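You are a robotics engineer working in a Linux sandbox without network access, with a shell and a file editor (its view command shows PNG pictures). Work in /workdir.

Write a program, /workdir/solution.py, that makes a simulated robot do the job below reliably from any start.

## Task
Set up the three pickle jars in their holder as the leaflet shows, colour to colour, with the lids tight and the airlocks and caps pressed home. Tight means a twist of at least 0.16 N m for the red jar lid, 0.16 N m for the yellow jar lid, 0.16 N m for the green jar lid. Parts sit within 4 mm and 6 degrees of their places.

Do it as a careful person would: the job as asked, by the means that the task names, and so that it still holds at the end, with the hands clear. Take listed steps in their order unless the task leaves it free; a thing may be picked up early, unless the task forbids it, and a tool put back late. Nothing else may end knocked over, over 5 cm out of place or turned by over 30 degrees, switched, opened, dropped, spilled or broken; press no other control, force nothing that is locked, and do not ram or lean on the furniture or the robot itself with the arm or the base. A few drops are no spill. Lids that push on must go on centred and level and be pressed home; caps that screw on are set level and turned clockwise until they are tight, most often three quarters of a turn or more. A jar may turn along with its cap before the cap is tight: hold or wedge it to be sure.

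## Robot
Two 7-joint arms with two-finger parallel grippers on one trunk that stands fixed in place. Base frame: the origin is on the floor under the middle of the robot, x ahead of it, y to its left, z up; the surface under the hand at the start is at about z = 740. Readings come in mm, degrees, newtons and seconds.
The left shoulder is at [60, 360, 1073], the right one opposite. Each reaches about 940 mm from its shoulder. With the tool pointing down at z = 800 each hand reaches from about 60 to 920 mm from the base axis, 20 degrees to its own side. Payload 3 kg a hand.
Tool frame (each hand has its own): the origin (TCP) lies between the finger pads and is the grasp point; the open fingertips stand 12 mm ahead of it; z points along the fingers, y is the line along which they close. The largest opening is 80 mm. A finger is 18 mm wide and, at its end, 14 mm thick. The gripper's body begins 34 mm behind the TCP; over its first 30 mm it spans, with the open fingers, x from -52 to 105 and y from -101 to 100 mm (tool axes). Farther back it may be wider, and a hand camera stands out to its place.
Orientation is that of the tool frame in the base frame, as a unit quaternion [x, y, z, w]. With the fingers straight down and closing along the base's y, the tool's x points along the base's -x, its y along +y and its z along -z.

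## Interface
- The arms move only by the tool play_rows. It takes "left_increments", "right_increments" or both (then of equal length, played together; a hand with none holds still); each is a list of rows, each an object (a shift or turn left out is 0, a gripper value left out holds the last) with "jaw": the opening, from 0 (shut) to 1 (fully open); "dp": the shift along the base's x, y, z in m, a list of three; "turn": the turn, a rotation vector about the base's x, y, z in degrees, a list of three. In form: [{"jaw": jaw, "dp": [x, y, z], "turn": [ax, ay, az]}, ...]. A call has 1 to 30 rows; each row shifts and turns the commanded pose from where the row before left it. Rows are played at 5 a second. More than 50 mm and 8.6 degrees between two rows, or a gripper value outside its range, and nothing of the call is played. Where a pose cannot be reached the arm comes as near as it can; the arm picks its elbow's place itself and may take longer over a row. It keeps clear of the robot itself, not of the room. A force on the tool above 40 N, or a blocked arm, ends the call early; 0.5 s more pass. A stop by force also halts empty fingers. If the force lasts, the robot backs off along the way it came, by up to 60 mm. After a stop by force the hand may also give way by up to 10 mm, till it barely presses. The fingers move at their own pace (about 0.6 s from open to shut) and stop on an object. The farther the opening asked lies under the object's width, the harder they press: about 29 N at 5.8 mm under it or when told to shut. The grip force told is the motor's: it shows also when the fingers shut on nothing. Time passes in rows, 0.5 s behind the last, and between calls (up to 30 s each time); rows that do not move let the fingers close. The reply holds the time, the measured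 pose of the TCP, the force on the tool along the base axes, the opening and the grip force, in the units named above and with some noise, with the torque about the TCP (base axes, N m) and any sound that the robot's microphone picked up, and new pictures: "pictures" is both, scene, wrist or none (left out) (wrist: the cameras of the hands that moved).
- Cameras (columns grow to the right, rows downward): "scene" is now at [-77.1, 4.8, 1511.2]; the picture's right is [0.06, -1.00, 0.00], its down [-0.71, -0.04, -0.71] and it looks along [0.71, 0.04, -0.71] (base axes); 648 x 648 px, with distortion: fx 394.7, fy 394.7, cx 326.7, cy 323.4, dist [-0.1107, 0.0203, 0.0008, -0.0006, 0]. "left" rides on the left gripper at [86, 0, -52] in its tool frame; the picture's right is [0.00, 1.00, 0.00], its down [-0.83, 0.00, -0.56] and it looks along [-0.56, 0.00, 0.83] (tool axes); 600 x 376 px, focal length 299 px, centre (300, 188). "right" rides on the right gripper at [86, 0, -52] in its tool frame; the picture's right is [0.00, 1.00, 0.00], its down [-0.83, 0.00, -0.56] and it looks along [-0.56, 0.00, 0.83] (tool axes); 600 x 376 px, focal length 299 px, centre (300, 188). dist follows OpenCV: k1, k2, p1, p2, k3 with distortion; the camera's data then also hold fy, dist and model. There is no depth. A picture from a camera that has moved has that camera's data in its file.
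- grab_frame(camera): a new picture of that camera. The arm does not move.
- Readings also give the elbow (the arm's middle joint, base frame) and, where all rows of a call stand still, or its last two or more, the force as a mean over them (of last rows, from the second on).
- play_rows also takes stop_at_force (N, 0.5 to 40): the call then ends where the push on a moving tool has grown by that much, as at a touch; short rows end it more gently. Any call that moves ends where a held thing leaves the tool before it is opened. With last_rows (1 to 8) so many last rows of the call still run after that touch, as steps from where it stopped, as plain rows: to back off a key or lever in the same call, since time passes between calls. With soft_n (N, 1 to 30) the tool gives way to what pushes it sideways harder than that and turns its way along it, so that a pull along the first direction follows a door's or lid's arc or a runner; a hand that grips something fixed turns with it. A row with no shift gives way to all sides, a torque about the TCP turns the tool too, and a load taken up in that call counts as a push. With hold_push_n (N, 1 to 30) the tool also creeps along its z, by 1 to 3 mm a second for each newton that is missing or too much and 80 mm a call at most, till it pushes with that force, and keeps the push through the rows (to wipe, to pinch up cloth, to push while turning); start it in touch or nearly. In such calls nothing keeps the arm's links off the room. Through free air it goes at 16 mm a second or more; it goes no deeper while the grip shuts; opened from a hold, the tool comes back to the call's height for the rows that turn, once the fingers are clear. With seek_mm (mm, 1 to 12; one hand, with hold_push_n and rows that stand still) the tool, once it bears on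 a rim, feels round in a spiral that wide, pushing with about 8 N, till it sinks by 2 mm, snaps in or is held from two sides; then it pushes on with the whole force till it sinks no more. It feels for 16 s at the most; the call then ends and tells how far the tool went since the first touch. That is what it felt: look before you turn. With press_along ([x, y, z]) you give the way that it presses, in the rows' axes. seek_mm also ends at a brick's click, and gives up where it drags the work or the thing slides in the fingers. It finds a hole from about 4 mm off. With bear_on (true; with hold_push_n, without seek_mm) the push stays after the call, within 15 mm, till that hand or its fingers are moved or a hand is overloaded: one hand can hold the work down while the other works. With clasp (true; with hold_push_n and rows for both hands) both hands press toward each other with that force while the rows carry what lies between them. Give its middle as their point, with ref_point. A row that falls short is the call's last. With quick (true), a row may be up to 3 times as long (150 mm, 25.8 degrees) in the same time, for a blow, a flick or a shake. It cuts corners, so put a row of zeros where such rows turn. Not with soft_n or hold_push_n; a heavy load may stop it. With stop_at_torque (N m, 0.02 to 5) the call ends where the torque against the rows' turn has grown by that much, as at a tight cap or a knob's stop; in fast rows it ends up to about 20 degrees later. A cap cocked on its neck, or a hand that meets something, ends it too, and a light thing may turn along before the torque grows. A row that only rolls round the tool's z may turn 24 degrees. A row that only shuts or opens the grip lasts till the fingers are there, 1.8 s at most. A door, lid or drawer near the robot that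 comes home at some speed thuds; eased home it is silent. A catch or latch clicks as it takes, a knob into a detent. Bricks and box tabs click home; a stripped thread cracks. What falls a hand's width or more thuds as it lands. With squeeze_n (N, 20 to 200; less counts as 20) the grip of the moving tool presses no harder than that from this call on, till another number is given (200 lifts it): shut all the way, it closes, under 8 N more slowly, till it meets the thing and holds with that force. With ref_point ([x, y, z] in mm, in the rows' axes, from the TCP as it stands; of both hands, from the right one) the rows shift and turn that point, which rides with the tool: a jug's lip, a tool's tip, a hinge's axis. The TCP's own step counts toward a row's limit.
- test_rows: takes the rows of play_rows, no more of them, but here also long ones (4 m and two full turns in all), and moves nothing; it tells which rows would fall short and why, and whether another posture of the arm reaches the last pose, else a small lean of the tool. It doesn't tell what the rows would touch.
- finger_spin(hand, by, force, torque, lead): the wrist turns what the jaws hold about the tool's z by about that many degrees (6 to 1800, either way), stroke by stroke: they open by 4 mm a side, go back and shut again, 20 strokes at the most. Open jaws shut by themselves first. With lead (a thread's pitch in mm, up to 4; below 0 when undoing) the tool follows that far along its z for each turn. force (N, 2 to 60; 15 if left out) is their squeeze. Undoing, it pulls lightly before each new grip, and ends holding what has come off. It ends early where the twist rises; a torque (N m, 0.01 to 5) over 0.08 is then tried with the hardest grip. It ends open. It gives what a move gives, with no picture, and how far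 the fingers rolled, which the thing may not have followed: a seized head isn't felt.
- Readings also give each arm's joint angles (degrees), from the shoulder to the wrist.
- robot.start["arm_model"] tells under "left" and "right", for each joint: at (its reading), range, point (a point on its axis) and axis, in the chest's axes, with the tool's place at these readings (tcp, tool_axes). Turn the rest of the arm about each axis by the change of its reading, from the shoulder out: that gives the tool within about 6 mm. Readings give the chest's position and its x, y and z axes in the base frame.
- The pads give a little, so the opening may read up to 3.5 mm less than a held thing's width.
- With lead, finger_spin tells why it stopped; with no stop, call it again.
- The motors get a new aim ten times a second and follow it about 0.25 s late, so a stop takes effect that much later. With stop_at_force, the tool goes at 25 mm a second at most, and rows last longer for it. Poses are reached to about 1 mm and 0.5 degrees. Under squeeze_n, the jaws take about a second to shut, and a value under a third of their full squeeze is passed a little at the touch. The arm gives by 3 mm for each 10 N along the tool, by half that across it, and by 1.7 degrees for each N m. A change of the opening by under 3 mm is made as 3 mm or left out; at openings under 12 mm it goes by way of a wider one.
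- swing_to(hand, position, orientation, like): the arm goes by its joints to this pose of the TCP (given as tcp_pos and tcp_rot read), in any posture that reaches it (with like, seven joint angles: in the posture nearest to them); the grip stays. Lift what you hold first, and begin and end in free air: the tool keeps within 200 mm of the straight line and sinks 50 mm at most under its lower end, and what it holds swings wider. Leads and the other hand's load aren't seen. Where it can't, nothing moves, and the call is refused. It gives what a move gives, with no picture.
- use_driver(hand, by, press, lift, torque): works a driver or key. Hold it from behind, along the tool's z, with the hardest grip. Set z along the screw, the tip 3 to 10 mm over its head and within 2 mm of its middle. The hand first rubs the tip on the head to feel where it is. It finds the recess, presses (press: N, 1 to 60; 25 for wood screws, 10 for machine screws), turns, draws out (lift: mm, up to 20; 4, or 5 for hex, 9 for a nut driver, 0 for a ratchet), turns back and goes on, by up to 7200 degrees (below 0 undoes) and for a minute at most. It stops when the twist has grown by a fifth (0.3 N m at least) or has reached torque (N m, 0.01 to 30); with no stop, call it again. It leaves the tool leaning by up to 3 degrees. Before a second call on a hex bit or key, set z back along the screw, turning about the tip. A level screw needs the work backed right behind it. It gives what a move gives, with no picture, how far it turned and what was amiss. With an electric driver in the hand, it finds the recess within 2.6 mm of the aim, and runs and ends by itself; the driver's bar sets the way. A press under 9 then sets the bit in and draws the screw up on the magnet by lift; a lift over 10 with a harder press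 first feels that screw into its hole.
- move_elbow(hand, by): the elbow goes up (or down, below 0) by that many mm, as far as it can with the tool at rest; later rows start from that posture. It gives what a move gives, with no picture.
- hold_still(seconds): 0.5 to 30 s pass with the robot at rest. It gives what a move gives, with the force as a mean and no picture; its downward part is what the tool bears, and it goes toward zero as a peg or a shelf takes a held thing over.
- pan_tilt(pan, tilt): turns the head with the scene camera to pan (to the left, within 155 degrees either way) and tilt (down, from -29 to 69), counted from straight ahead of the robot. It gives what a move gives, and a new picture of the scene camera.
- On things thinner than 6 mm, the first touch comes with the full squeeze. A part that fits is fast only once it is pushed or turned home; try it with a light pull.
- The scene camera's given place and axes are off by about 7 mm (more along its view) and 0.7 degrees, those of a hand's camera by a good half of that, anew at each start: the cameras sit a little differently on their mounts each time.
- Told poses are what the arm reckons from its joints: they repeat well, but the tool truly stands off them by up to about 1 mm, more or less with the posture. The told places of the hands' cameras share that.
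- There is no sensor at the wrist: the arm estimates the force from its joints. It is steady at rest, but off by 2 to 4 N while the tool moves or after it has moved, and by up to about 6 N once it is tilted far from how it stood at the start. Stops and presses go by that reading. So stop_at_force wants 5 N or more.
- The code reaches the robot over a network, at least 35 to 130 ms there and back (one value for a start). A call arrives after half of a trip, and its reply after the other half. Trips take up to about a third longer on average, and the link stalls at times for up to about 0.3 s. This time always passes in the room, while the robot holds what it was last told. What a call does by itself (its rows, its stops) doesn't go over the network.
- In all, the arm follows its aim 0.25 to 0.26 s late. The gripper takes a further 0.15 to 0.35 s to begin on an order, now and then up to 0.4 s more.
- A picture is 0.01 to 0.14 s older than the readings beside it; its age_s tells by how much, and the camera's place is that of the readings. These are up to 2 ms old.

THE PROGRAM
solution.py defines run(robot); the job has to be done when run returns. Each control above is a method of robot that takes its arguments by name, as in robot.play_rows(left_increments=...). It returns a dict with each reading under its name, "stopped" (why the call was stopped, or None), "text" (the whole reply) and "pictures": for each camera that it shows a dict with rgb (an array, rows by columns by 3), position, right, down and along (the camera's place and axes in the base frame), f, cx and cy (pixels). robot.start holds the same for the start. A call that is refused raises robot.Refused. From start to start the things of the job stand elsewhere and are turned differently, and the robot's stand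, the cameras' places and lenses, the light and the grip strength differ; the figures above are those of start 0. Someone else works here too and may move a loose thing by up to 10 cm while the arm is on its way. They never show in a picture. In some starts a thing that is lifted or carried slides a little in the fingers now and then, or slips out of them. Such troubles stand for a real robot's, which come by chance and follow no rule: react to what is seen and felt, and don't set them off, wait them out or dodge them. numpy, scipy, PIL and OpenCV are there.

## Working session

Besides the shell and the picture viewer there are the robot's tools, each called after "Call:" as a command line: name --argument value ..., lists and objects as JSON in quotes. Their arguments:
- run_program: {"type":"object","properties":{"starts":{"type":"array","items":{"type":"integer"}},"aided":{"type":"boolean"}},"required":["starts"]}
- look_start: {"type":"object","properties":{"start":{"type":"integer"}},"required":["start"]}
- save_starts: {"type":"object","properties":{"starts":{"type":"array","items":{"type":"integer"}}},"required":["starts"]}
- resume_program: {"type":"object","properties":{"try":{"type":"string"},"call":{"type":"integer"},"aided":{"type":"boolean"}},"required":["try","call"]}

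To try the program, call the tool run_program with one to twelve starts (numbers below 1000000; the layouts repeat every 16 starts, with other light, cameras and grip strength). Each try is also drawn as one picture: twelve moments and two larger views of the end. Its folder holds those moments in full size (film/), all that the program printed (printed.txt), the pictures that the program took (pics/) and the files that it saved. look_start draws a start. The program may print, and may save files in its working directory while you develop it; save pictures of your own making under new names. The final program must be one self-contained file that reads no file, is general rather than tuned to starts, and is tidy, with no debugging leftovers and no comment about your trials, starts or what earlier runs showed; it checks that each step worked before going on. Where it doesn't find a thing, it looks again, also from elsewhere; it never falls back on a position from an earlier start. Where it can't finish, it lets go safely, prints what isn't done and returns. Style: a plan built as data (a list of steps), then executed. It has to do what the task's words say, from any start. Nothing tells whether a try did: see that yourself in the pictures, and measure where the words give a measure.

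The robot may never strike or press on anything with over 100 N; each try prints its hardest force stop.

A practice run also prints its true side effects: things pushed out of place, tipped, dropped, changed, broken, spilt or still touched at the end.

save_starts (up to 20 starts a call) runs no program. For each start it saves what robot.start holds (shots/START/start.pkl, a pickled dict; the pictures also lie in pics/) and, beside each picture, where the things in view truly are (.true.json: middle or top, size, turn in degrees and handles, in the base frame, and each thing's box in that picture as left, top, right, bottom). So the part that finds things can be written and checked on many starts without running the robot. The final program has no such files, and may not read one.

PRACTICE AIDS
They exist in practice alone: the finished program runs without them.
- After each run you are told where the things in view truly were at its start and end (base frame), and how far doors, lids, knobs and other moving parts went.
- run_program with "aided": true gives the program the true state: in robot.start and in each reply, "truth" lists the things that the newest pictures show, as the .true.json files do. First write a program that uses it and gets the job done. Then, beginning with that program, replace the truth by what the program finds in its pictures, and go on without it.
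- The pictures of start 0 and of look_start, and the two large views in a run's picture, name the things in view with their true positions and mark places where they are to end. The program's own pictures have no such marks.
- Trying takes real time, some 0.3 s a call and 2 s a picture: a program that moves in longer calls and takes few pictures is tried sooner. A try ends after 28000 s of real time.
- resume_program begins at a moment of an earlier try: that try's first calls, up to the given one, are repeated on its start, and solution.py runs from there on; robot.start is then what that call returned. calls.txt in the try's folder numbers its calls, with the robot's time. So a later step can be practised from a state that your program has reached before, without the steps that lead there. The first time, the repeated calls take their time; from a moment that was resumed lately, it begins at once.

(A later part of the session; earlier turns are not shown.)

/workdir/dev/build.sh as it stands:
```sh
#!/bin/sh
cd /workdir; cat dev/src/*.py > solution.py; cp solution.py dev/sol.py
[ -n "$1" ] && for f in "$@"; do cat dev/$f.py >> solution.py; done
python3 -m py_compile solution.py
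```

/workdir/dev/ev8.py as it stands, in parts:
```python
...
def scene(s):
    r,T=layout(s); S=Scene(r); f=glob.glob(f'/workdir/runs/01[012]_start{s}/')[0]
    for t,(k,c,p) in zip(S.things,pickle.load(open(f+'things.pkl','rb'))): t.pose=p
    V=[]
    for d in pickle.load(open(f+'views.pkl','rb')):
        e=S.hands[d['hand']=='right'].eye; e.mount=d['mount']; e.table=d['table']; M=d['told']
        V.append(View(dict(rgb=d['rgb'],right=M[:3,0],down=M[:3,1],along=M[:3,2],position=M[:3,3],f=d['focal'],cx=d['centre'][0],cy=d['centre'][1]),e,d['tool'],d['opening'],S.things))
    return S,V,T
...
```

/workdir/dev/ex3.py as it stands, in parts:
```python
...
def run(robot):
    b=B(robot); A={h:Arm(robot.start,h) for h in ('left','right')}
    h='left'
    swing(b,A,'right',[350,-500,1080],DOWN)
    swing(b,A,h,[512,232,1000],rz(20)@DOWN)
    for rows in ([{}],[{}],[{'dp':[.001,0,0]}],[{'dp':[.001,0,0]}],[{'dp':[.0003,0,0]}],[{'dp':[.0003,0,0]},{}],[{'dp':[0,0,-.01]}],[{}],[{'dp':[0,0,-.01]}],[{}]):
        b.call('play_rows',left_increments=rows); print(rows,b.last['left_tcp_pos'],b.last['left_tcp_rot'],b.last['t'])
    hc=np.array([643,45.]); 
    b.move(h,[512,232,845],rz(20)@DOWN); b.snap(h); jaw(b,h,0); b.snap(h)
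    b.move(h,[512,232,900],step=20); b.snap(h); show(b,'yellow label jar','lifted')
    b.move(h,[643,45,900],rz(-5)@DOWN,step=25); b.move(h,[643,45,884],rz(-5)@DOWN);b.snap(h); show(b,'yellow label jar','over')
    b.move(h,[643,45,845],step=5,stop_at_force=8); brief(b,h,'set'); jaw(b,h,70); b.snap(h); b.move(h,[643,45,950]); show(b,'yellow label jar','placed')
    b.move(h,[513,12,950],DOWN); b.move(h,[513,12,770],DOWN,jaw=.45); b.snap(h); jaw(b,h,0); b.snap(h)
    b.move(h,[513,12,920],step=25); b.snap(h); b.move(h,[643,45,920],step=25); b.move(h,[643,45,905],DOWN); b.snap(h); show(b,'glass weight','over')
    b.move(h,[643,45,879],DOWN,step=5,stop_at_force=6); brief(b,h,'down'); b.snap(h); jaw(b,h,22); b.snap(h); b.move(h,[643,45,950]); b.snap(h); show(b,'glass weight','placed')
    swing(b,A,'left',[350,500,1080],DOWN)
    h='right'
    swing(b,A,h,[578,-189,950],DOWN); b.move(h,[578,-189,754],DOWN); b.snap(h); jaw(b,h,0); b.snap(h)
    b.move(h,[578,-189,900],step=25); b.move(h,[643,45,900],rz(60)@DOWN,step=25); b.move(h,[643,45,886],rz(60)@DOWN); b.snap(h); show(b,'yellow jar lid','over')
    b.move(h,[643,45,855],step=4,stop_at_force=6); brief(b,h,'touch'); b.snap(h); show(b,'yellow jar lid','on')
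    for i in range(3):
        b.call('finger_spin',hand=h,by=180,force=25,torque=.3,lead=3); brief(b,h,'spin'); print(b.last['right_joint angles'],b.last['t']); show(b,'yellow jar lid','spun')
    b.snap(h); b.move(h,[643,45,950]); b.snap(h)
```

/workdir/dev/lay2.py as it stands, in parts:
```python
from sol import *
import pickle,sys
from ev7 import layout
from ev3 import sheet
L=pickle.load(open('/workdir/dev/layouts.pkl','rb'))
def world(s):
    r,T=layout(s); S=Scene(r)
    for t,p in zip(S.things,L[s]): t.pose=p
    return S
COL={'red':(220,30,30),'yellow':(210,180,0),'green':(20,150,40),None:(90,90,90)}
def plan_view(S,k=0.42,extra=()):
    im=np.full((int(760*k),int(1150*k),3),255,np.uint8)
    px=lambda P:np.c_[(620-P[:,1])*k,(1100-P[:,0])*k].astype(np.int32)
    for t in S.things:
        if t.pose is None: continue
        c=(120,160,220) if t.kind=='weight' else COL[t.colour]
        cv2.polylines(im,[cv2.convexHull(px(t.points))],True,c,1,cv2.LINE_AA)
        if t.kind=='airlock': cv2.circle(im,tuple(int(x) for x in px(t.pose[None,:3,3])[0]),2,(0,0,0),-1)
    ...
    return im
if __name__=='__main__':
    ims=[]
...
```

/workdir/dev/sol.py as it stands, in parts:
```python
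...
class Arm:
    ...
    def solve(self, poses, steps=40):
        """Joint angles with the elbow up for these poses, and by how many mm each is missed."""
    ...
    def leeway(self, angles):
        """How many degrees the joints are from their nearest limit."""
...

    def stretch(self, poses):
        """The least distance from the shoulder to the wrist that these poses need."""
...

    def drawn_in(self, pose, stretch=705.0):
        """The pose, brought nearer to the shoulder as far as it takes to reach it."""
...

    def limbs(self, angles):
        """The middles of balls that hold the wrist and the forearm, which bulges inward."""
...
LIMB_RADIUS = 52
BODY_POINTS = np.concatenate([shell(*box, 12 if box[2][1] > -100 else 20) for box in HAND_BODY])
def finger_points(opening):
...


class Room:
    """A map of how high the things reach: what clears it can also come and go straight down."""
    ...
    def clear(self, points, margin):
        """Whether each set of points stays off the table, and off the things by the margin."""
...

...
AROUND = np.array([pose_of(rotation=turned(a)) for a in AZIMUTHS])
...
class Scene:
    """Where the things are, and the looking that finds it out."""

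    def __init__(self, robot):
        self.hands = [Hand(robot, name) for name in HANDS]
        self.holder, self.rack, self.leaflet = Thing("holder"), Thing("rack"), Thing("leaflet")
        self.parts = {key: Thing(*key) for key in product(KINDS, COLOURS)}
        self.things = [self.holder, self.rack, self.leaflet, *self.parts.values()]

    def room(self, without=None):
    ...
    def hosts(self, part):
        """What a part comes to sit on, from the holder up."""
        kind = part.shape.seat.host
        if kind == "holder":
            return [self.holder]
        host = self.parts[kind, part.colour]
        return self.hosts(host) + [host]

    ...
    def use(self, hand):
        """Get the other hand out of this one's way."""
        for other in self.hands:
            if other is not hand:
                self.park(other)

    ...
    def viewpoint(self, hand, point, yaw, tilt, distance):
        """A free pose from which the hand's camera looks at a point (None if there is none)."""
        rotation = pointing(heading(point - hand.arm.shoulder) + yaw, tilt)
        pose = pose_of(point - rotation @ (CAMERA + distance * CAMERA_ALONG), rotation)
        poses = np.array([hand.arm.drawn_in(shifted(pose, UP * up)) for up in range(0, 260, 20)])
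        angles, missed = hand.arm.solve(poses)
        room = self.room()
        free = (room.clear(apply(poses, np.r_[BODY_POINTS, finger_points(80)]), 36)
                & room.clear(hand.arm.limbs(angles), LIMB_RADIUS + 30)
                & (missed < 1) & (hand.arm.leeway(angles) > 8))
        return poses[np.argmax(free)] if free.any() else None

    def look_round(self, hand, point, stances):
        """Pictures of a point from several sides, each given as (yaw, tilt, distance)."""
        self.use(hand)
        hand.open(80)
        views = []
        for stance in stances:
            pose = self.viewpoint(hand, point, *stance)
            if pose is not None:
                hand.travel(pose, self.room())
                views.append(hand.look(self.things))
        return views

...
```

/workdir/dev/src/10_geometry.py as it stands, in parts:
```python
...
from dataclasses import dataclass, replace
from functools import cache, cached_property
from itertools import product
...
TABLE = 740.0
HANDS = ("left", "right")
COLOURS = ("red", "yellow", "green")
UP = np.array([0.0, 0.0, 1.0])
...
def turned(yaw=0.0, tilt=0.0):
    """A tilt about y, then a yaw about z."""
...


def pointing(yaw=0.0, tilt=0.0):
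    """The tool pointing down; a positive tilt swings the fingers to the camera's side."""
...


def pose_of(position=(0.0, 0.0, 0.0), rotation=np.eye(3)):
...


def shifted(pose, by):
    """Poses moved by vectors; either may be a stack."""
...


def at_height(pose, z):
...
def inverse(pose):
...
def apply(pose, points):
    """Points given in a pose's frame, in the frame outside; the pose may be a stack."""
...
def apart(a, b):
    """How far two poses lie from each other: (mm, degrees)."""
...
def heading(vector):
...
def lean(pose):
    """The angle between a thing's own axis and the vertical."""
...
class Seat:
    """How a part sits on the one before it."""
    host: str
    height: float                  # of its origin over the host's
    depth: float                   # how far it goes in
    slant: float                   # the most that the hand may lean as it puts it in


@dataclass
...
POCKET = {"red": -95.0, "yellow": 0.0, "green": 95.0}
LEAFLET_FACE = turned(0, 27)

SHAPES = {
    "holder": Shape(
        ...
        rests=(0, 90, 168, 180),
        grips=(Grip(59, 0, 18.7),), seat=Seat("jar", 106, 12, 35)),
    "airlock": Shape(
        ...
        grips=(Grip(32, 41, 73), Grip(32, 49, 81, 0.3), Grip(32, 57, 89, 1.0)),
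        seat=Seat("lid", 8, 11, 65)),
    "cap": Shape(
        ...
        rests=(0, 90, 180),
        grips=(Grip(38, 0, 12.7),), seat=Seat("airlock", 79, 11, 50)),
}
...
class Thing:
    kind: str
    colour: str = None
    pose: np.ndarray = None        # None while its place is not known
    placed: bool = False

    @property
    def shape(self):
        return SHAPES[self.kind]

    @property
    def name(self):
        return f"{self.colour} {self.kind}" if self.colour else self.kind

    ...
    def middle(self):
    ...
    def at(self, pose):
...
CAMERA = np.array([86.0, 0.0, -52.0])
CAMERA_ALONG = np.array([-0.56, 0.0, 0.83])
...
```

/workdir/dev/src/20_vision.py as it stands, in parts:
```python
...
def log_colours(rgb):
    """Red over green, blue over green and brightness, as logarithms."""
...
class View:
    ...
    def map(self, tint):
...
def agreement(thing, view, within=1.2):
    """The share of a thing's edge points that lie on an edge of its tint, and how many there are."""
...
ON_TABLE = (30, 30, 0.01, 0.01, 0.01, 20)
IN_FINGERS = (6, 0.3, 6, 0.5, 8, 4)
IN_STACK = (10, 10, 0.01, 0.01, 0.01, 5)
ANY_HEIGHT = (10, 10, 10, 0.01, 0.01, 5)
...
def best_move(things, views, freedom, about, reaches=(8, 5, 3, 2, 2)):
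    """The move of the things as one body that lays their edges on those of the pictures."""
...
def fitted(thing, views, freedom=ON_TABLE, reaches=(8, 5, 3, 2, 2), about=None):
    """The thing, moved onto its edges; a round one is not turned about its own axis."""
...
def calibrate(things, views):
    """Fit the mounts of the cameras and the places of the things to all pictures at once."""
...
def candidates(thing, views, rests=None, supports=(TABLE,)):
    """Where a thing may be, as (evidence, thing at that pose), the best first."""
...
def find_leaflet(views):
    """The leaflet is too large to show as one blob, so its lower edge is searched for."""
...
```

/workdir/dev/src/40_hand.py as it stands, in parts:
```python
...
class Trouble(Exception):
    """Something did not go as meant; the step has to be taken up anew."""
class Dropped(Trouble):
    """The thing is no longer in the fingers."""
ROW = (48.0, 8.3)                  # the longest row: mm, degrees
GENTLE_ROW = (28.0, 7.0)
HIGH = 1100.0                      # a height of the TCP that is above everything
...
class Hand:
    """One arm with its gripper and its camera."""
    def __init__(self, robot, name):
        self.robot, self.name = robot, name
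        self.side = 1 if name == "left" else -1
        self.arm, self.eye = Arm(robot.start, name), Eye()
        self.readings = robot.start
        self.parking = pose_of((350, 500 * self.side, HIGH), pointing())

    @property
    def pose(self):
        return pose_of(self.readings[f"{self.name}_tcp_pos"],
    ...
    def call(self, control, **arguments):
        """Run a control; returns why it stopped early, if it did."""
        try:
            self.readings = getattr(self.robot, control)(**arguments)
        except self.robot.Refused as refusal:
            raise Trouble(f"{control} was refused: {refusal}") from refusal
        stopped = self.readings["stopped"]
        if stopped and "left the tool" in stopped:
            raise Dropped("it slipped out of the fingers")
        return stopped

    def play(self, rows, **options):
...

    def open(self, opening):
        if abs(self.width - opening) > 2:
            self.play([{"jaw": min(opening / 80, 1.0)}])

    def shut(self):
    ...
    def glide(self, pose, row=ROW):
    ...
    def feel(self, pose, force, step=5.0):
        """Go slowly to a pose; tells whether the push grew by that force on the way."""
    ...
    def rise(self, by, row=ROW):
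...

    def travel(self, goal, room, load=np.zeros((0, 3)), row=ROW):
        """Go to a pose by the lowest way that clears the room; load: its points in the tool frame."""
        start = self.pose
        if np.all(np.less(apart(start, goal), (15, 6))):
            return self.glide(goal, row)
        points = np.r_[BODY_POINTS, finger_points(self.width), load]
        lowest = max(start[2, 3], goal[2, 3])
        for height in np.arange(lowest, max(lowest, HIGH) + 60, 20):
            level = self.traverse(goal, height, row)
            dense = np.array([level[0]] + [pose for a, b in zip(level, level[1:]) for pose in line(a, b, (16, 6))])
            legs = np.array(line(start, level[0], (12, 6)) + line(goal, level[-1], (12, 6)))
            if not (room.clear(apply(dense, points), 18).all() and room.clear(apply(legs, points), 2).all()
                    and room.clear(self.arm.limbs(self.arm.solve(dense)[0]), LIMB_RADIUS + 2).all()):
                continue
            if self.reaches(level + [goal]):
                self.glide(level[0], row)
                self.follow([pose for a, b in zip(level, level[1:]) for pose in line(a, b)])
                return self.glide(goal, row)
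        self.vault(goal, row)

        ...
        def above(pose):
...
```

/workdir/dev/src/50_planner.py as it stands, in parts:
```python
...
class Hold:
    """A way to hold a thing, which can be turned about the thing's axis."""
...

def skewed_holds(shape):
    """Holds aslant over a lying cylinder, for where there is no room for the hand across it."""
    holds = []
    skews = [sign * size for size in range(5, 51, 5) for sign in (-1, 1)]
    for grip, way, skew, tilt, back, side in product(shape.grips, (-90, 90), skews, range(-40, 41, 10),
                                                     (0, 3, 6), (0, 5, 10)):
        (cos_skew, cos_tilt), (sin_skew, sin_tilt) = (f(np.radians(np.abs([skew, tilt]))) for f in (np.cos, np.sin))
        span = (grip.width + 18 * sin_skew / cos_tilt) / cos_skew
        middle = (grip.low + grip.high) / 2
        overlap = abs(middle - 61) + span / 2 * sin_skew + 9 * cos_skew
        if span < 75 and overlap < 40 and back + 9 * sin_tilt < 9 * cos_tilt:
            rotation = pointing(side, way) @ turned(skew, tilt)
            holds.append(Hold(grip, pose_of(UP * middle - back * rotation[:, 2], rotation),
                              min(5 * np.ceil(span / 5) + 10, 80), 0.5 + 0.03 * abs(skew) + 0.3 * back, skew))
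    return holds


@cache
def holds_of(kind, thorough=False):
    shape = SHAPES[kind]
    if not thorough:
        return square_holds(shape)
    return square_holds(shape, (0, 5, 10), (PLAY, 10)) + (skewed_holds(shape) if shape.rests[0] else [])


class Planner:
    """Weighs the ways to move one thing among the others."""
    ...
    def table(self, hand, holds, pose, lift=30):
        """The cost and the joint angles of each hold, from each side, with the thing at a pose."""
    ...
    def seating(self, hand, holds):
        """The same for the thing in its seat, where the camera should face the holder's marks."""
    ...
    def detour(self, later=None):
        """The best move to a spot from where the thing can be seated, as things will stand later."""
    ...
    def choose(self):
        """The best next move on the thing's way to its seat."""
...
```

```bash
cd /workdir && python3 - <<'EOF'
p='/workdir/dev/src/40_hand.py'; s=open(p).read()
s=s.replace('''        self.parking = pose_of((350, 500 * self.side, HIGH), pointing())
''','''        self.parking = pose_of((350, 500 * self.side, HIGH), pointing())
        self.held, self.grasp, self.skew = None, None, 0.0
        self.sounds = ""           # what was heard since the hand last took a thing
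''')
s=s.replace('''        stopped = self.readings["stopped"]
        if stopped and "left the tool" in stopped:
            raise Dropped("it slipped out of the fingers")
        return stopped
''','''        self.sounds += " ".join(text for text in self.readings["text"].splitlines() if text.startswith("heard"))
        stopped = self.readings["stopped"]
        if self.held:
            self.held.pose = self.pose @ self.grasp
            if stopped and "left the tool" in stopped:
                raise Dropped(f"the {self.held.name} slipped out of the fingers")
        return stopped

    def carry(self, thing, skew=0.0):
        """Note that a thing is in the fingers, where its pose says."""
        self.held, self.grasp, self.skew = thing, inverse(self.pose) @ thing.pose, skew

    @property
    def bulk(self):
        """Points all over the hand and its load; what was gripped askew may have swung square."""
        points = [BODY_POINTS, finger_points(self.width)]
        if self.held:
            load = apply(self.grasp, self.held.shape.solid)
            points += [load @ turned(share * self.skew).T for share in ((0, 0.5, 1) if self.skew else (0,))]
        return np.concatenate(points)
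''')
s=s.replace('''    def open(self, opening):
        if abs(self.width - opening) > 2:
''','''    def open(self, opening):
        self.held = None
        if abs(self.width - opening) > 2:
''')
s=s.replace('''    def travel(self, goal, room, load=np.zeros((0, 3)), row=ROW):
        """Go to a pose by the lowest way that clears the room; load: its points in the tool frame."""
        start = self.pose
        if np.all(np.less(apart(start, goal), (15, 6))):
            return self.glide(goal, row)
        points = np.r_[BODY_POINTS, finger_points(self.width), load]
''','''    def travel(self, goal, room):
        """Go to a pose by the lowest way that clears the room."""
        start, points, row = self.pose, self.bulk, GENTLE_ROW if self.held else ROW
        if np.all(np.less(apart(start, goal), (15, 6))):
            return self.glide(goal, row)
''')
open(p,'w').write(s)
EOF
cat > dev/src/60_scene.py <<'EOF'


# ---------------------------------------------------------------- keeping track of the things

KINDS = ("jar", "weight", "lid", "airlock", "cap")
ORDER = tuple(product(KINDS, ("yellow", "red", "green")))              # the middle jar first
OVERVIEW = ((340, 420), (610, 420), (610, 140), (340, 140))            # x, and y to the hand's side
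CALIBRATION = ((0, -15, 330), (-90, 0, 330), (180, 0, 330), (180, 25, 260), (90, 0, 330), (0, 0, 290))
FROM_AFAR = ((0, -15, 340), (180, 15, 340))
FROM_NEAR = ((0, -10, 170), (180, 15, 170), (90, 0, 170))
SUPPORTS = (TABLE, TABLE + 18, TABLE + 34)                             # the table, the rack, the holder
WIDE_REACHES = (16, 11, 7, 4, 3, 2)


def matches(thing, view):
    share, count = agreement(thing, view)
    return share > 0.42 and count >= 12


class Scene:
    """Where the things are, and the looking that finds it out."""

    def __init__(self, robot):
        self.hands = [Hand(robot, name) for name in HANDS]
        self.holder, self.rack, self.leaflet = Thing("holder"), Thing("rack"), Thing("leaflet")
        self.parts = {key: Thing(*key) for key in ORDER}
        self.things = [self.holder, self.rack, self.leaflet, *self.parts.values()]

    def room(self):
        return Room([thing for thing in self.things if all(thing is not hand.held for hand in self.hands)])

    def hosts(self, part):
        """What a part comes to sit on, from the holder up."""
        kind = part.shape.seat.host
        if kind == "holder":
            return [self.holder]
        host = self.parts[kind, part.colour]
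        return self.hosts(host) + [host]

    def home(self, part):
        """A part's pose when it is seated."""
        host = self.hosts(part)[-1]
        if host is self.holder:
            return host.pose @ pose_of((POCKET[part.colour], 0, part.shape.seat.height))
        return (host.pose if host.placed else self.home(host)) @ pose_of(UP * part.shape.seat.height)

    def planner(self, part, without=None):
        things = [thing for thing in self.things if thing is not without]
        return Planner(self.hands, things, part, self.hosts(part), self.home(part))

    def planner_in_turn(self, part):
        """A planner for the time when all parts before this one are seated."""
        earlier = ORDER[:ORDER.index(part.key)]
        things = [replace(thing, pose=self.home(thing), placed=True) if thing.key in earlier else thing
                  for thing in self.things]
        return Planner(self.hands, things, part, self.hosts(part), self.home(part))

    def park(self, hand):
        if apart(hand.pose, hand.parking)[0] > 20:
            hand.travel(hand.parking, self.room())

    def use(self, hand):
        """Get the other hand out of this one's way."""
        for other in self.hands:
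            if other is not hand:
                self.park(other)

    def watcher(self, point):
        """The hand to look at a point with: the one that holds something, else the nearer one."""
        return min(self.hands, key=lambda hand: (not hand.held, np.linalg.norm(point - hand.arm.shoulder)))

    def overview(self, hand, yaw=0):
        self.use(hand)
        views = []
        for x, y in OVERVIEW:
            ahead = 150 * (1 - np.cos(np.radians(yaw))) / 2
            pose = hand.arm.drawn_in(pose_of((x + ahead, y * hand.side + 30, HIGH), pointing(yaw)))
            hand.travel(pose, self.room())
            views.append(hand.look(self.things))
        return views

    def viewpoint(self, hand, point, yaw, tilt, distance):
        """A free pose from which the hand's camera looks at a point (None if there is none)."""
        rotation = pointing(heading(point - hand.arm.shoulder) + yaw, tilt)
        pose = pose_of(point - rotation @ (CAMERA + distance * CAMERA_ALONG), rotation)
        poses = np.array([hand.arm.drawn_in(shifted(pose, UP * up)) for up in range(0, 300, 20)])
        angles, missed = hand.arm.solve(poses)
        room = self.room()
        free = (room.clear(apply(poses, hand.bulk), 36) & room.clear(hand.arm.limbs(angles), LIMB_RADIUS + 30)
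                & (missed < 1) & (hand.arm.leeway(angles) > 8))
        return poses[np.argmax(free)] if free.any() else None

    def look_round(self, hand, point, stances):
        """Pictures of a point from several sides, each given as (yaw, tilt, distance)."""
        self.use(hand)
        if not hand.held:
            hand.open(80)
        views = []
        for stance in stances:
            pose = self.viewpoint(hand, point, *stance)
            if pose is not None:
                hand.travel(pose, self.room())
                views.append(hand.look(self.things))
        return views

    def adopt(self, things, views, anyhow=False, least=0.2):
        """Give things the poses that the pictures bear out best; tells whether all got one."""
        found = {}
        for thing in things:
            look = thing.kind if thing.kind == "weight" else thing.key
            if look not in found:
                found[look] = candidates(thing, views, *((thing.shape.rests, SUPPORTS) if anyhow else ()))
        offers = [(weight, thing, guess) for thing in things
                  for weight, guess in found[thing.kind if thing.kind == "weight" else thing.key]]
        for thing in things:
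            thing.pose = None
        for weight, thing, guess in sorted(offers, key=lambda offer: -offer[0]):
            if thing.pose is None and weight > least:
                foot = np.r_[guess.middle[:2], guess.points[:, 2].min() + 4]
                if thing is self.holder or self.room().clear(foot[None], 0):
                    thing.pose = guess.pose
        return all(thing.pose is not None for thing in things)

    def survey(self):
        """Find the things, and learn how the cameras sit."""
        for hand in self.hands:
            hand.open(80)
            hand.glide(at_height(hand.pose, HIGH))
        views = []
        for yaw in (0, 180):
            for hand in self.hands:
                seen = self.overview(hand, yaw)
                hand.eye.table = np.median([np.median(log_colours(view.rgb)[:270], (0, 1)) for view in seen], 0)
                views += seen
            self.leaflet.pose = find_leaflet(views)
            bold = [self.holder] + [part for part in self.parts.values() if part.kind in ("jar", "lid", "cap")]
            self.adopt(bold, views, least=-np.inf)
            if self.holder.pose is not None:
                break
        else:
            raise Trouble("the holder is nowhere to be seen")
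        for hand in reversed(self.hands):
            views += self.look_round(hand, self.holder.middle, CALIBRATION)
        calibrate([thing for thing in bold if thing.pose is not None], views)
        self.adopt([self.holder, self.rack, *self.parts.values()], views)
        self.leaflet.pose = find_leaflet(views)
        for thing in (self.holder, *self.parts.values()):
            if thing.pose is None:
                self.search(thing)

    def search(self, thing, near=None):
        """Look for a thing that is not where it was: round a point first, then all over the table."""
        thing.pose, views = None, []
        looks = [] if near is None else [lambda: self.look_round(self.watcher(near), near, FROM_AFAR)]
        looks += [partial(self.overview, hand, yaw) for yaw in (0, 180, 90) for hand in self.hands]
        for look in looks:
            views += look()
            if self.adopt([thing], views, anyhow=thing is not self.holder):
                point = thing.middle
                closer = self.look_round(self.watcher(point), point, FROM_AFAR if thing is self.holder else FROM_NEAR)
                if self.adopt([thing], closer, anyhow=thing is not self.holder):
                    return
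        raise Trouble(f"the {thing.name} is nowhere to be seen")

    def recheck(self, part, view):
        """Lay a loose part on its edges in a close picture; tells whether it shows there."""
        found = fitted(part, [view], reaches=WIDE_REACHES)
        if matches(found, view):
            part.pose = found.pose
        return matches(found, view)

    def recheck_holder(self, view):
        """The same for the holder with all that is seated in it."""
        group = [self.holder] + [part for part in self.parts.values() if part.placed]
        plain = [thing for thing in group if thing.kind != "weight"]
        move = best_move(plain, [view], IN_STACK, pose_of(self.holder.middle), WIDE_REACHES)
        shares, counts = np.transpose([agreement(thing.at(move @ thing.pose), view) for thing in plain])
        if shares @ counts <= 0.35 * counts.sum():
            return False
        for thing in group:
            thing.pose = move @ thing.pose
        return True

    def search_holder(self):
        """Find the holder anew; what is seated in it has gone along."""
        before, seated = self.holder.pose, [part for part in self.parts.values() if part.placed]
        try:
            self.search(self.holder, self.holder.middle)
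        except Trouble:
            self.holder.pose = before
            raise
        for part in seated:
            part.pose = self.holder.pose @ inverse(before) @ part.pose
EOF
sed -i 's/from functools import cache, cached_property/from functools import cache, cached_property, partial/' dev/src/10_geometry.py
cat > dev/src/70_job.py <<'EOF'


# ---------------------------------------------------------------- handling the parts

HOVER = 60.0                       # how high over a grip the hand stops to look
GAP = 10.0                         # how high over its seat a part is lined up
TOUCH = 8.0                        # N
TWIST = 0.3                        # N m, for the lids
PRESSES = (28.0, 35.0)             # N, for the airlocks and the caps
ATTEMPTS = 6


class Job:
    """The steps of the job, and how to go on when one goes wrong."""

    def __init__(self, robot):
        self.scene = Scene(robot)
        self.lost = {}             # the parts to be searched for, with where they were last

    def lose(self, part, why):
        self.lost[part] = np.r_[part.middle[:2], TABLE + 10]
        part.pose, part.placed = None, False
        raise Trouble(why)

    def take(self, part, move):
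        """Grip a part; tells False if it does not lie as the move expects."""
        scene, hand, hold, planned = self.scene, move.hand, move.hold, part.pose
        scene.use(hand)
        hand.open(hold.opening)
        hand.travel(hand.arm.drawn_in(shifted(planned @ hold.tool, UP * HOVER), 717), scene.room())
        for down in (False, True):
            if not scene.recheck(part, hand.look(scene.things)):
                hand.rise(HOVER)
                self.lose(part, f"the {part.name} is not where it was")
            if np.any(np.greater(apart(part.pose, planned), (5, 5))):
                hand.rise(HOVER * down)
                return False
            tool = part.pose @ hold.tool
            if not down:
                hand.glide(shifted(tool, UP * 45))
                if hand.feel(tool, TOUCH) and hand.pose[2, 3] > tool[2, 3] + 2.5:
                    hand.rise(HOVER)
                    self.lose(part, f"the hand met something over the {part.name}")
        if apart(hand.pose, tool)[0] > 1.5:
            hand.feel(tool, TOUCH)
        hand.shut()
        if not -4.5 < hand.width - hold.grip.width < (hold.opening - hold.grip.width - 3 if hold.skew else 3):
            hand.open(hold.opening)
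            hand.rise(HOVER)
            self.lose(part, f"the fingers did not close on the {part.name} as they should")
        hand.sounds = ""
        hand.carry(part, -hold.skew)
        return True

    def let_go(self, hand, opening):
        hand.open(opening)
        hand.rise(HOVER)
        return hand.look(self.scene.things)

    def set_down(self, part, move):
        """Put the part in the hand down at the move's spot."""
        scene, hand = self.scene, move.hand
        tool = move.spot @ move.hold.tool
        hand.travel(shifted(tool, UP * 25), scene.room())
        hand.feel(shifted(tool, -UP * 4), TOUCH)
        part.pose = move.spot
        view = self.let_go(hand, move.hold.opening)
        if not scene.recheck(part, view) and not scene.adopt([part], [view]):
            part.pose = move.spot
            self.lose(part, f"the {part.name} did not stay where it was put")

    def line_up(self, hand, part, hold):
        """Bring the part in the hand right over its seat; returns the tool's pose that seats it."""
        scene, seat = self.scene, part.shape.seat
        side = None
        for _ in range(5):
            if side is None:
                side = scene.planner(part).side(hand, replace(hold, tool=inverse(hand.grasp)))
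                if side is None:
                    raise Trouble(f"the {part.name} cannot be seated as it is held")
            aim = scene.home(part) @ side @ inverse(hand.grasp)
            hand.travel(shifted(aim, UP * (seat.depth + GAP)), scene.room())
            view = hand.look(scene.things)
            self.measure_grasp(hand, view)
            if not scene.recheck_holder(view):
                scene.search_holder()
                side = None
                continue
            host = scene.hosts(part)[-1]
            host.pose = fitted(host, [view], SEATED, (3, 2, 2)).pose
            tool = scene.home(part) @ side @ inverse(hand.grasp)
            if np.all(np.less(apart(tool, aim), (2.5, 2.5))):
                return tool
        raise Trouble(f"the {part.name} could not be lined up with its seat")

    def measure_grasp(self, hand, view):
        """See how the part sits in the fingers, in which it may have slid or swung."""
        part = hand.held
        found = fitted(part, [view], IN_FINGERS, WIDE_REACHES, hand.pose)
        if not matches(found, view):
            raise Trouble(f"the {part.name} does not show in the fingers as it was taken")
        part.pose = found.pose
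        hand.carry(part)

    def lower(self, hand, part, tool):
        """Lower the part into its seat; tells whether it went in."""
        seat = part.shape.seat
        hand.glide(shifted(tool, UP * (seat.depth + 3)))
        if part.kind == "weight":
            tips = apply(tool, finger_points(hand.width))[:, 2].min()
            tool = shifted(tool, UP * (self.scene.hosts(part)[-1].points[:, 2].max() + 1 - tips))
            hand.feel(tool, TOUCH, 3)
        else:
            hand.feel(shifted(tool, -UP * 3), TOUCH, 3)
        if hand.pose[2, 3] > tool[2, 3] + seat.proud:
            hand.play([{}] * 2, hold_push_n=TOUCH, seek_mm=4, press_along=[0, 0, -1])
        return hand.pose[2, 3] <= tool[2, 3] + seat.proud

    def seat(self, part, move):
        """Put the part in the hand into its seat, pressing it home if it snaps in."""
        scene, hand = self.scene, move.hand
        for _ in range(3):
            tool = self.line_up(hand, part, move.hold)
            if self.lower(hand, part, tool):
                break
            hand.rise(tool[2, 3] + part.shape.seat.depth + GAP - hand.pose[2, 3], GENTLE_ROW)
        else:
            raise Trouble(f"the {part.name} does not go into its seat")
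        if part.kind in ("airlock", "cap"):
            self.press(hand, part)
        part.pose, part.placed = tool @ hand.grasp, True
        self.verify(part, self.let_go(hand, move.hold.opening))

    def press(self, hand, part):
        """Push straight down till the part snaps in."""
        for force in PRESSES:
            if "snap" not in hand.sounds:
                hand.feel(shifted(hand.pose, -UP * 29), force, 1)
        part.fast = "snap" in hand.sounds

    def verify(self, part, view):
        """Make sure that a part is seen in its seat."""
        found = fitted(part, [view], ANY_HEIGHT, (6, 4, 3, 2))
        if part.kind != "weight" and not matches(found, view):
            self.lose(part, f"the {part.name} does not show in its seat")

    def relay(self, part, move):
        if self.take(part, move):
            self.set_down(part, move)

    def survey(self):
        self.scene.survey()

    def make_room(self):
        """Fetch forward the parts that will be hard to get at once the holder is filled."""
        scene = self.scene
        hemmed = [part for part in scene.parts.values() if scene.planner_in_turn(part).difficulty > 2 * EASY]
        for _ in range(3 * len(hemmed)):
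            gains = [(scene.planner(part).difficulty, scene.planner_in_turn(part).difficulty, part) for part in hemmed]
            gains = [(now, part) for now, later, part in gains if later > max(now + 1, 2 * EASY)]
            if not gains:
                break
            part = min(gains, key=lambda gain: gain[0])[1]
            move = scene.planner(part).detour(scene.planner_in_turn(part))
            if np.isinf(move.cost):
                hemmed.remove(part)
            else:
                self.relay(part, move)

    def bring(self, part):
        """Get a part into its seat, by way of the table where that takes another grip."""
        for _ in range(8):
            if part.placed:
                return
            move = self.scene.planner(part).choose()
            if np.isinf(move.cost):
                raise Trouble(f"no way was found to bring the {part.name} to its seat")
            if move.spot is not None:
                self.relay(part, move)
            elif self.take(part, move):
                self.seat(part, move)
        raise Trouble(f"the {part.name} did not reach its seat")

    def over(self, part, hold):
        """Bring the handier hand over a seated part, for a hold from straight above."""
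        scene = self.scene
        planner = scene.planner(part)
        hand, costs = min(((hand, planner.seating(hand, [hold])[0][0]
                            + 0.25 * abs(planner.seating(hand, [hold])[1][0, :, 6] - hand.angles[6])
                            + 0.5 * (apart(hand.pose, hand.parking)[0] < 20))
                           for hand in scene.hands), key=lambda pair: pair[1].min())
        if np.isinf(costs.min()):
            raise Trouble(f"no hand gets over the {part.name}")
        hold = AROUND[np.argmin(costs)] @ hold.tool
        scene.use(hand)
        return hand, hold

    def screw_on(self, lid):
        """Set a lid on its jar and turn it till it is tight."""
        scene = self.scene
        self.bring(lid)
        grip = lid.shape.grips[0]
        hold = Hold(grip, pose_of(UP * (grip.low + 13.5 + 5), pointing()), 76, 0)
        hand, tool = self.over(lid, hold)
        hand.open(hold.opening)
        hand.travel(shifted(scene.home(lid) @ tool, UP * 30), scene.room())
        view = hand.look(scene.things)
        lid.pose = shifted(lid.pose, UP * 5)
        if not scene.recheck_holder(view):
            scene.search_holder()
            raise Trouble("the holder has been moved")
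        hand.feel(scene.home(lid) @ tool, TOUCH)
        for _ in range(3):
            stopped = hand.call("finger_spin", hand=hand.name, by=540, force=25, torque=TWIST, lead=4)
            if stopped:
                break
        lid.pose = scene.home(lid)
        lid.fast = True
        self.verify(lid, self.let_go(hand, hold.opening))

    def push_on(self, part):
        """Put on an airlock or a cap and press it home."""
        self.bring(part)

    def recover(self):
        """Empty the hands and find what has gone astray."""
        for hand in self.scene.hands:
            if hand.held:
                raise SystemExit("holding")
        for part in list(self.lost):
            self.scene.search(part, self.lost[part])
            del self.lost[part]

    def attempt(self, step):
        """Do a step, taking it up anew after each trouble; tells whether it got done."""
        for _ in range(ATTEMPTS):
            try:
                self.recover()
                step.action(self, *[self.scene.parts[key] for key in step.parts])
                return True
            except Dropped as trouble:
                print(f"{step.words}: {trouble}")
                for hand in self.scene.hands:
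                    if hand.held:
                        self.lost[hand.held] = np.r_[hand.held.middle[:2], TABLE + 10]
                        hand.held.pose, hand.held = None, None
            except Trouble as trouble:
                print(f"{step.words}: {trouble}")
        return False

    def withdraw(self):
        for hand in self.scene.hands:
            self.scene.park(hand)


# ---------------------------------------------------------------- the plan

@dataclass(frozen=True)
class Step:
    words: str
    action: object
    parts: tuple = ()


STAGES = {
    "jar": ("stand the {} jar in its pocket", Job.bring),
    "weight": ("put a weight into the {} jar", Job.bring),
    "lid": ("screw the {} lid on tight", Job.screw_on),
    "airlock": ("press the {} airlock into its lid", Job.push_on),
    "cap": ("press the {} cap onto its airlock", Job.push_on),
}

PLAN = [Step("find the things", Job.survey),
        Step("fetch forward what the jars would hem in", Job.make_room),
        *[Step(STAGES[kind][0].format(colour), STAGES[kind][1], ((kind, colour),)) for kind, colour in ORDER]]


def run(robot):
    job = Job(robot)
    undone = list(PLAN)
    while undone and job.attempt(undone[0]):
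        undone.pop(0)
    job.withdraw()
    print("Not done: " + "; ".join(step.words for step in undone) if undone else "All three jars are set up.")
EOF
python3 - <<'EOF'
p='/workdir/dev/src/10_geometry.py'; s=open(p).read()
s=s.replace('''    slant: float                   # the most that the hand may lean as it puts it in
''','''    slant: float                   # the most that the hand may lean as it puts it in
    proud: float = 3.0             # the most that it stands out when it is merely set in
''')
s=s.replace('Seat("jar", 106, 12, 35)','Seat("jar", 106, 12, 35, 8)').replace('Seat("lid", 8, 11, 65)','Seat("lid", 8, 11, 65, 4.5)').replace('Seat("airlock", 79, 11, 50)','Seat("airlock", 79, 11, 50, 8)')
s=s.replace('''    placed: bool = False
''','''    placed: bool = False           # in its seat
    fast: bool = False             # screwed tight or snapped in
''')
open(p,'w').write(s)
p='/workdir/dev/src/20_vision.py'; s=open(p).read()
s=s.replace("IN_FINGERS = (6, 0.3, 6, 0.5, 8, 4)","IN_FINGERS = (6, 1.5, 6, 0.5, 8, 4)\nSEATED = (0.5, 0.5, 0.01, 0.01, 0.01, 0.01)")
open(p,'w').write(s)
EOF
dev/build.sh
cat > dev/ev15.py <<'EOF'
# offline: whole plan on the surveyed layouts
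from lay2 import *
import time
class Dry(Job):
    def relay(self,part,move):
        self.log(part,move); part.pose=move.spot; self.out[-1]+='>%d,%d'%tuple(part.middle[:2])
    def take(self,part,move): return True
    def seat(self,part,move):
        self.log(part,move); part.pose=self.scene.home(part); part.placed=True
    def log(self,p,m): self.out.append('%s%s %s%.0f%s/%.1f'%(p.colour[0],p.kind[:3],m.hand.name[0],m.hold.slant,'s%d'%m.hold.skew if m.hold.skew else '',m.cost))
for s in map(int,sys.argv[1:]):
    J=Dry.__new__(Dry); J.scene=world(s); J.out=[]; t0=time.time(); J.make_room(); J.out.append('(%.0fs)'%(time.time()-t0))
    for k in ORDER:
        try: J.bring(J.scene.parts[k])
        except Trouble as e: J.out.append('FAIL %s'%e); p=J.scene.parts[k]; p.pose=J.scene.home(p); p.placed=True
    print(s,'%.0fs'%(time.time()-t0),' | '.join(J.out),flush=True)
EOF
python3 - <<'EOF'
# stored layouts are in the old (KINDS x COLOURS) order: key them
import pickle,itertools
L=pickle.load(open('/workdir/dev/layouts.pkl','rb'))
keys=[('holder',None),('rack',None),('leaflet',None)]+list(itertools.product(("jar","weight","lid","airlock","cap"),("red","yellow","green")))
pickle.dump({s:dict(zip(keys,v)) for s,v in L.items()},open('/workdir/dev/layouts.pkl','wb'))
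EOF
sed -i 's/for t,p in zip(S.things,L\[s\]): t.pose=p/for t in S.things: t.pose=L[s][t.key]/' dev/lay2.py
sed -i "s/for t,(k,c,p) in zip(S.things,pickle.load(open(f+'things.pkl','rb'))): t.pose=p/for t in S.things: t.pose=pickle.load(open('\/workdir\/dev\/layouts.pkl','rb'))[s][t.key]/" dev/ev8.py
(python3 dev/ev15.py 0 1 2 3 4 5 6 7 > /tmp/a.txt 2>&1 & python3 dev/ev15.py 8 9 10 11 12 13 14 15 > /tmp/b.txt 2>&1; wait); cat /tmp/a.txt /tmp/b.txt
```

```text
0 52s ycap r15/4.6>620,180 | gcap r20/7.0>500,160 | (22s) | yjar l0/0.3 | rjar l5/0.5 | gjar l5/0.7 | ywei l0/0.1 | rwei l0/0.1 | gwei l0/0.1 | ylid l15/0.9 | rlid r0/0.7 | glid r0/0.8 | yair r118s-20/13.6>560,260 | yair l60/5.9 | rair r65/8.1 | gair r60/5.9 | ycap l0/0.1 | rcap l0/0.1 | gcap l0/0.1
1 45s gcap r10/4.3>500,-60 | gair r96s-50/12.8>420,-120 | (31s) | yjar l0/0.2 | rjar r0/0.6 | gjar r10/0.7 | ywei r0/0.0 | rwei l0/0.1 | gwei l5/0.1 | ylid r5/0.8 | rlid r0/0.7 | glid r0/0.7 | yair r60/6.9 | rair r60/6.2 | gair l60/6.2 | ycap r0/0.0 | rcap l0/0.0 | gcap r0/0.0
2 42s gair l100/12.7>440,80 | (20s) | yjar l0/0.1 | rjar l0/0.6 | gjar l0/0.6 | ywei l0/0.0 | rwei l0/0.0 | gwei r0/0.0 | ylid r0/0.7 | rlid r15/0.9 | glid r0/0.7 | yair r60/5.9 | rair r65/9.3 | gair r60/6.1 | ycap r0/0.0 | rcap r35/4.8 | gcap r0/0.0
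3 28s (7s) | yjar l0/0.4 | rjar l15/1.3 | gjar l0/0.9 | ywei l0/0.3 | rwei l55/14.0>580,160 | rwei r5/0.3 | gwei l0/0.4 | ylid l0/0.9 | rlid l0/0.9 | glid l15/1.1 | yair l60/5.6 | rair r60/6.0 | gair r98s35/13.7>580,-180 | gair l60/5.8 | ycap l0/0.4 | rcap l5/0.5 | gcap r40/6.0
4 42s (7s) | yjar l15/0.3 | rjar l0/0.5 | gjar l5/0.7 | ywei r0/0.1 | rwei l15/2.0 | gwei l5/0.2 | ylid r0/0.7 | rlid l5/0.8 | glid r0/0.7 | yair l84s50/15.2>380,-180 | yair l60/5.7 | rair r90s30/11.0>460,120 | rair r60/5.7 | gair r60/6.1 | ycap r50/15.5>460,0 | ycap l0/0.0 | rcap l5/0.1 | gcap r0/0.1
5 18s (6s) | yjar l40/4.5 | rjar l0/0.5 | gjar l0/0.5 | ywei l0/0.0 | rwei l15/1.0 | gwei l0/0.0 | ylid r0/0.7 | rlid l0/0.7 | glid r0/0.7 | yair r60/5.9 | rair l65/6.2 | gair r60/6.2 | ycap r0/0.1 | rcap l5/0.5 | gcap r0/0.0
6 18s (8s) | yjar l0/0.1 | rjar l5/0.7 | gjar l15/1.2 | ywei l0/0.0 | rwei l0/0.0 | gwei l15/0.3 | ylid l0/0.7 | rlid l0/0.7 | glid r5/1.7 | yair r60/5.8 | rair r60/5.4 | gair r65/8.1 | ycap r20/1.0 | rcap l0/0.1 | gcap r10/0.2
7 42s gair l90s-50/13.9>440,120 | (23s) | yjar r0/0.1 | rjar l0/0.5 | gjar l0/0.6 | ywei l0/0.0 | rwei l0/0.3 | gwei r0/0.1 | ylid l0/0.6 | rlid r0/0.7 | glid r0/0.7 | yair l60/6.2 | rair r35/8.6 | gair r65/5.8 | ycap l5/0.1 | rcap l0/0.0 | gcap r0/0.1
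8 32s gair l119s-15/14.8>400,-160 | (20s) | yjar l0/0.1 | rjar l0/0.6 | gjar l0/0.7 | ywei l0/0.0 | rwei l10/0.8 | gwei l0/0.1 | ylid l0/0.5 | rlid r30/2.2 | glid l0/0.7 | yair r60/5.7 | rair r60/5.5 | gair l60/6.1 | ycap l5/0.1 | rcap l0/0.3 | gcap l0/0.1
9 44s rair l82s-35/11.7>380,-180 | (22s) | yjar l45/15.7>460,-40 | yjar l0/0.2 | rjar l5/0.5 | gjar r0/0.5 | ywei l0/0.0 | rwei l0/0.0 | gwei l0/0.1 | ylid r5/0.8 | rlid r20/4.9 | glid r0/0.7 | yair l65/8.1 | rair l65/5.9 | gair r60/6.0 | ycap l5/0.1 | rcap l0/0.0 | gcap r0/0.0
10 57s (8s) | yjar l0/0.2 | rjar l0/0.5 | gjar l0/0.6 | ywei l0/0.0 | rwei l0/0.0 | gwei l0/0.0 | ylid l15/2.0 | rlid r0/0.7 | glid r0/0.7 | yair l95/11.5>440,160 | yair r60/5.7 | rair r90s40/14.7>380,240 | rair r60/5.6 | gair l82s-40/10.6>440,-140 | gair l60/5.7 | ycap r0/0.0 | rcap r5/0.1 | gcap r30/1.7
11 32s (6s) | yjar l5/0.1 | rjar l0/0.6 | gjar l15/1.0 | ywei l40/8.6>580,60 | ywei r5/0.1 | rwei l0/0.1 | gwei l15/0.4 | ylid r5/0.7 | rlid l15/0.8 | glid r0/0.7 | yair r90/8.5>580,80 | yair l60/5.3 | FAIL no way was found to bring the red airlock to its seat | gair r90/9.1>420,-180 | gair l60/5.6 | ycap l5/0.0 | rcap l0/0.0 | gcap r0/0.0
12 57s rcap l5/3.1>680,280 | gair r90s50/14.7>460,-100 | (19s) | yjar l0/0.0 | rjar l5/0.6 | gjar l0/0.4 | ywei l0/0.1 | rwei r0/0.1 | gwei l0/0.0 | ylid r0/0.7 | rlid r0/0.7 | glid r5/0.7 | yair r95/10.3>520,-260 | yair r60/6.2 | rair r85/11.3>380,180 | rair r60/5.6 | gair l60/5.8 | ycap r0/0.0 | rcap l0/0.0 | gcap r0/0.0
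13 50s gair r90s15/11.8>420,-120 | (27s) | yjar l0/0.1 | rjar l0/0.5 | gjar l5/0.6 | ywei l0/0.0 | rwei l0/0.0 | gwei l0/0.1 | ylid r5/0.9 | rlid r0/0.7 | glid r0/0.7 | yair l60/5.8 | rair r90s-35/11.4>460,-260 | rair l60/5.7 | gair l60/5.7 | ycap r0/0.1 | rcap l10/1.2 | gcap r5/0.2
14 25s (7s) | yjar l0/0.2 | rjar l0/0.6 | gjar l0/0.7 | ywei l0/0.0 | rwei l5/0.2 | gwei l0/0.0 | ylid r10/0.9 | rlid r30/2.1 | glid l0/1.8 | yair r60/6.4 | rair r60/6.2 | gair l90s-10/11.8>640,-140 | gair l65/5.8 | ycap l5/0.1 | rcap l15/0.8 | gcap l0/0.0
15 39s rair l115/12.9>400,-180 | rcap l25/5.7>700,-60 | (21s) | yjar l5/0.2 | rjar l5/0.9 | gjar l0/0.6 | ywei l0/0.1 | rwei l0/0.1 | gwei l0/0.1 | ylid r5/1.0 | rlid l0/0.7 | glid r0/0.8 | yair l90/9.9>540,-20 | yair l60/5.7 | rair l60/5.8 | gair r65/7.0 | ycap l0/0.2 | rcap l0/0.1 | gcap r0/0.5
```

```bash
cd /workdir && python3 - <<'EOF'
p='/workdir/dev/src/50_planner.py'; s=open(p).read()
a=s.index('def skewed_holds'); b=s.index('@cache\ndef holds_of')
s=s[:a]+'''def skewed_holds(shape):
    """Holds aslant over a lying airlock, for where there is no room for the hand across it."""
    heights = np.linspace(0, shape.height, 91)
    radii = np.interp(heights, *np.transpose(AIRLOCK_PROFILE)[::-1])
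    outline = np.concatenate([np.c_[0 * radii, share * radii, heights] for share in np.linspace(-1, 1, 17)])
    holds = []
    for middle, way, skew, side in product((49, 57, 65, 73), (-90, 90), range(-70, 71, 5), (0, 5, 10)):
        along, across = ((outline - UP * middle) @ (pointing(0, way) @ turned(skew))[:, :2]).T
        for tilt, back in product(range(-40, 41, 10), (0, 3, 6)):
            cosine, sine = np.cos(np.radians(tilt)), abs(np.sin(np.radians(tilt)))
            between_pads = across[abs(along) < 9 / cosine + 2]
            span, offset = np.ptp(between_pads), (between_pads.min() + between_pads.max()) / 2
            if skew and span < 75 and abs(offset) < 12 and back + 9 * sine < 9 * cosine:
                rotation = pointing(side, way) @ turned(skew, tilt)
                holds.append(Hold(shape.grips[0], pose_of(UP * middle + rotation @ (0, offset, -back), rotation),
                                  min(5 * np.ceil(span / 5) + 10, 80),
                                  0.5 + 0.035 * abs(skew) + 0.3 * back + 0.05 * abs(middle - 61), skew))
    return holds


'''+s[b:]
s=s.replace('(skewed_holds(shape) if shape.rests[0] else [])','(skewed_holds(shape) if kind == "airlock" else [])')
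open(p,'w').write(s)
p='/workdir/dev/src/10_geometry.py'; s=open(p).read()
s=s.replace('''LEAFLET_FACE = turned(0, 27)
''','''LEAFLET_FACE = turned(0, 27)
AIRLOCK_PROFILE = ((3, 0), (5, 5.5), (5, 10.4), (8.8, 10.5), (8.8, 21), (16, 33), (16, 90))
''')
open(p,'w').write(s)
EOF
dev/build.sh; cat > dev/ev16.py <<'EOF'
from lay2 import *
import time
HARD=[(1,'green'),(3,'green'),(4,'red'),(4,'yellow'),(7,'green'),(8,'green'),(9,'red'),(10,'red'),(11,'red'),(12,'green'),(13,'red'),(13,'green'),(14,'green')]
print(len(holds_of('airlock',True)))
for s,c in HARD:
    S=world(s); t=S.parts['airlock',c]; t0=time.time(); P=S.planner(t); out=[]
    for h,H,(C,A) in P.takes:
        tool=t.pose@AROUND[C[0].argmin()]@H[0].tool; room=Room(S.things)
        m=max([m for m in range(2,16,2) if room.clear(apply(tool,BODY_POINTS),m)]); f=max([m for m in range(2,16,2) if P.around.clear(apply(tool,finger_points(H[0].opening)),m)])
        out.append('%s %.1f skew %d op %d z%.0f tilt %.0f body%d fing%d st%.0f'%(h.name[0],C[0].min()+H[0].cost,H[0].skew,H[0].opening,H[0].tool[2,3],180-lean(tool),m,f,h.arm.stretch(tool)))
    print(s,c,'%.0fs'%(time.time()-t0),*out,sep=' | ',flush=True)
EOF
python3 dev/ev16.py
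```

```text
14616
1 | green | 1s | l 4.0 skew -5 op 45 z49 tilt 20 body6 fing6 st701 | r 3.8 skew -50 op 80 z58 tilt 10 body14 fing14 st701
3 | green | 1s | r 3.8 skew 55 op 80 z58 tilt 10 body6 fing14 st696
4 | red | 1s | l 4.8 skew 60 op 80 z61 tilt 10 body14 fing6 st694 | r 3.8 skew 60 op 80 z60 tilt 6 body14 fing6 st688
4 | yellow | 1s | l 3.6 skew 55 op 80 z62 tilt 0 body14 fing6 st683 | r 3.6 skew 55 op 80 z58 tilt 0 body14 fing6 st677
7 | green | 1s | l 3.0 skew 65 op 80 z59 tilt 0 body14 fing14 st681 | r 4.0 skew 65 op 80 z58 tilt 9 body14 fing14 st696
8 | green | 0s | l 3.5 skew -15 op 50 z49 tilt 30 body8 fing14 st699
9 | red | 1s | l 2.9 skew -30 op 60 z57 tilt 10 body8 fing14 st693
10 | red | 1s | l 9.3 skew 5 op 45 z48 tilt 20 body8 fing2 st712 | r 4.5 skew 15 op 50 z49 tilt 5 body6 fing6 st612
11 | red | 0s | r 7.5 skew 55 op 80 z53 tilt 20 body8 fing14 st714
12 | green | 1s | l 5.1 skew -60 op 80 z60 tilt 20 body6 fing8 st692 | r 4.0 skew -65 op 80 z59 tilt 0 body6 fing14 st676
13 | red | 1s | l 4.9 skew -35 op 70 z65 tilt 30 body6 fing14 st709 | r 2.6 skew -40 op 65 z71 tilt 10 body14 fing14 st652
13 | green | 1s | l 3.6 skew 35 op 65 z65 tilt 20 body8 fing14 st701 | r 2.5 skew 20 op 55 z57 tilt 10 body8 fing14 st676
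14 | green | 1s | l 2.1 skew -10 op 50 z65 tilt 10 body6 fing14 st690 | r 4.0 skew -45 op 75 z63 tilt 30 body8 fing14 st697
```

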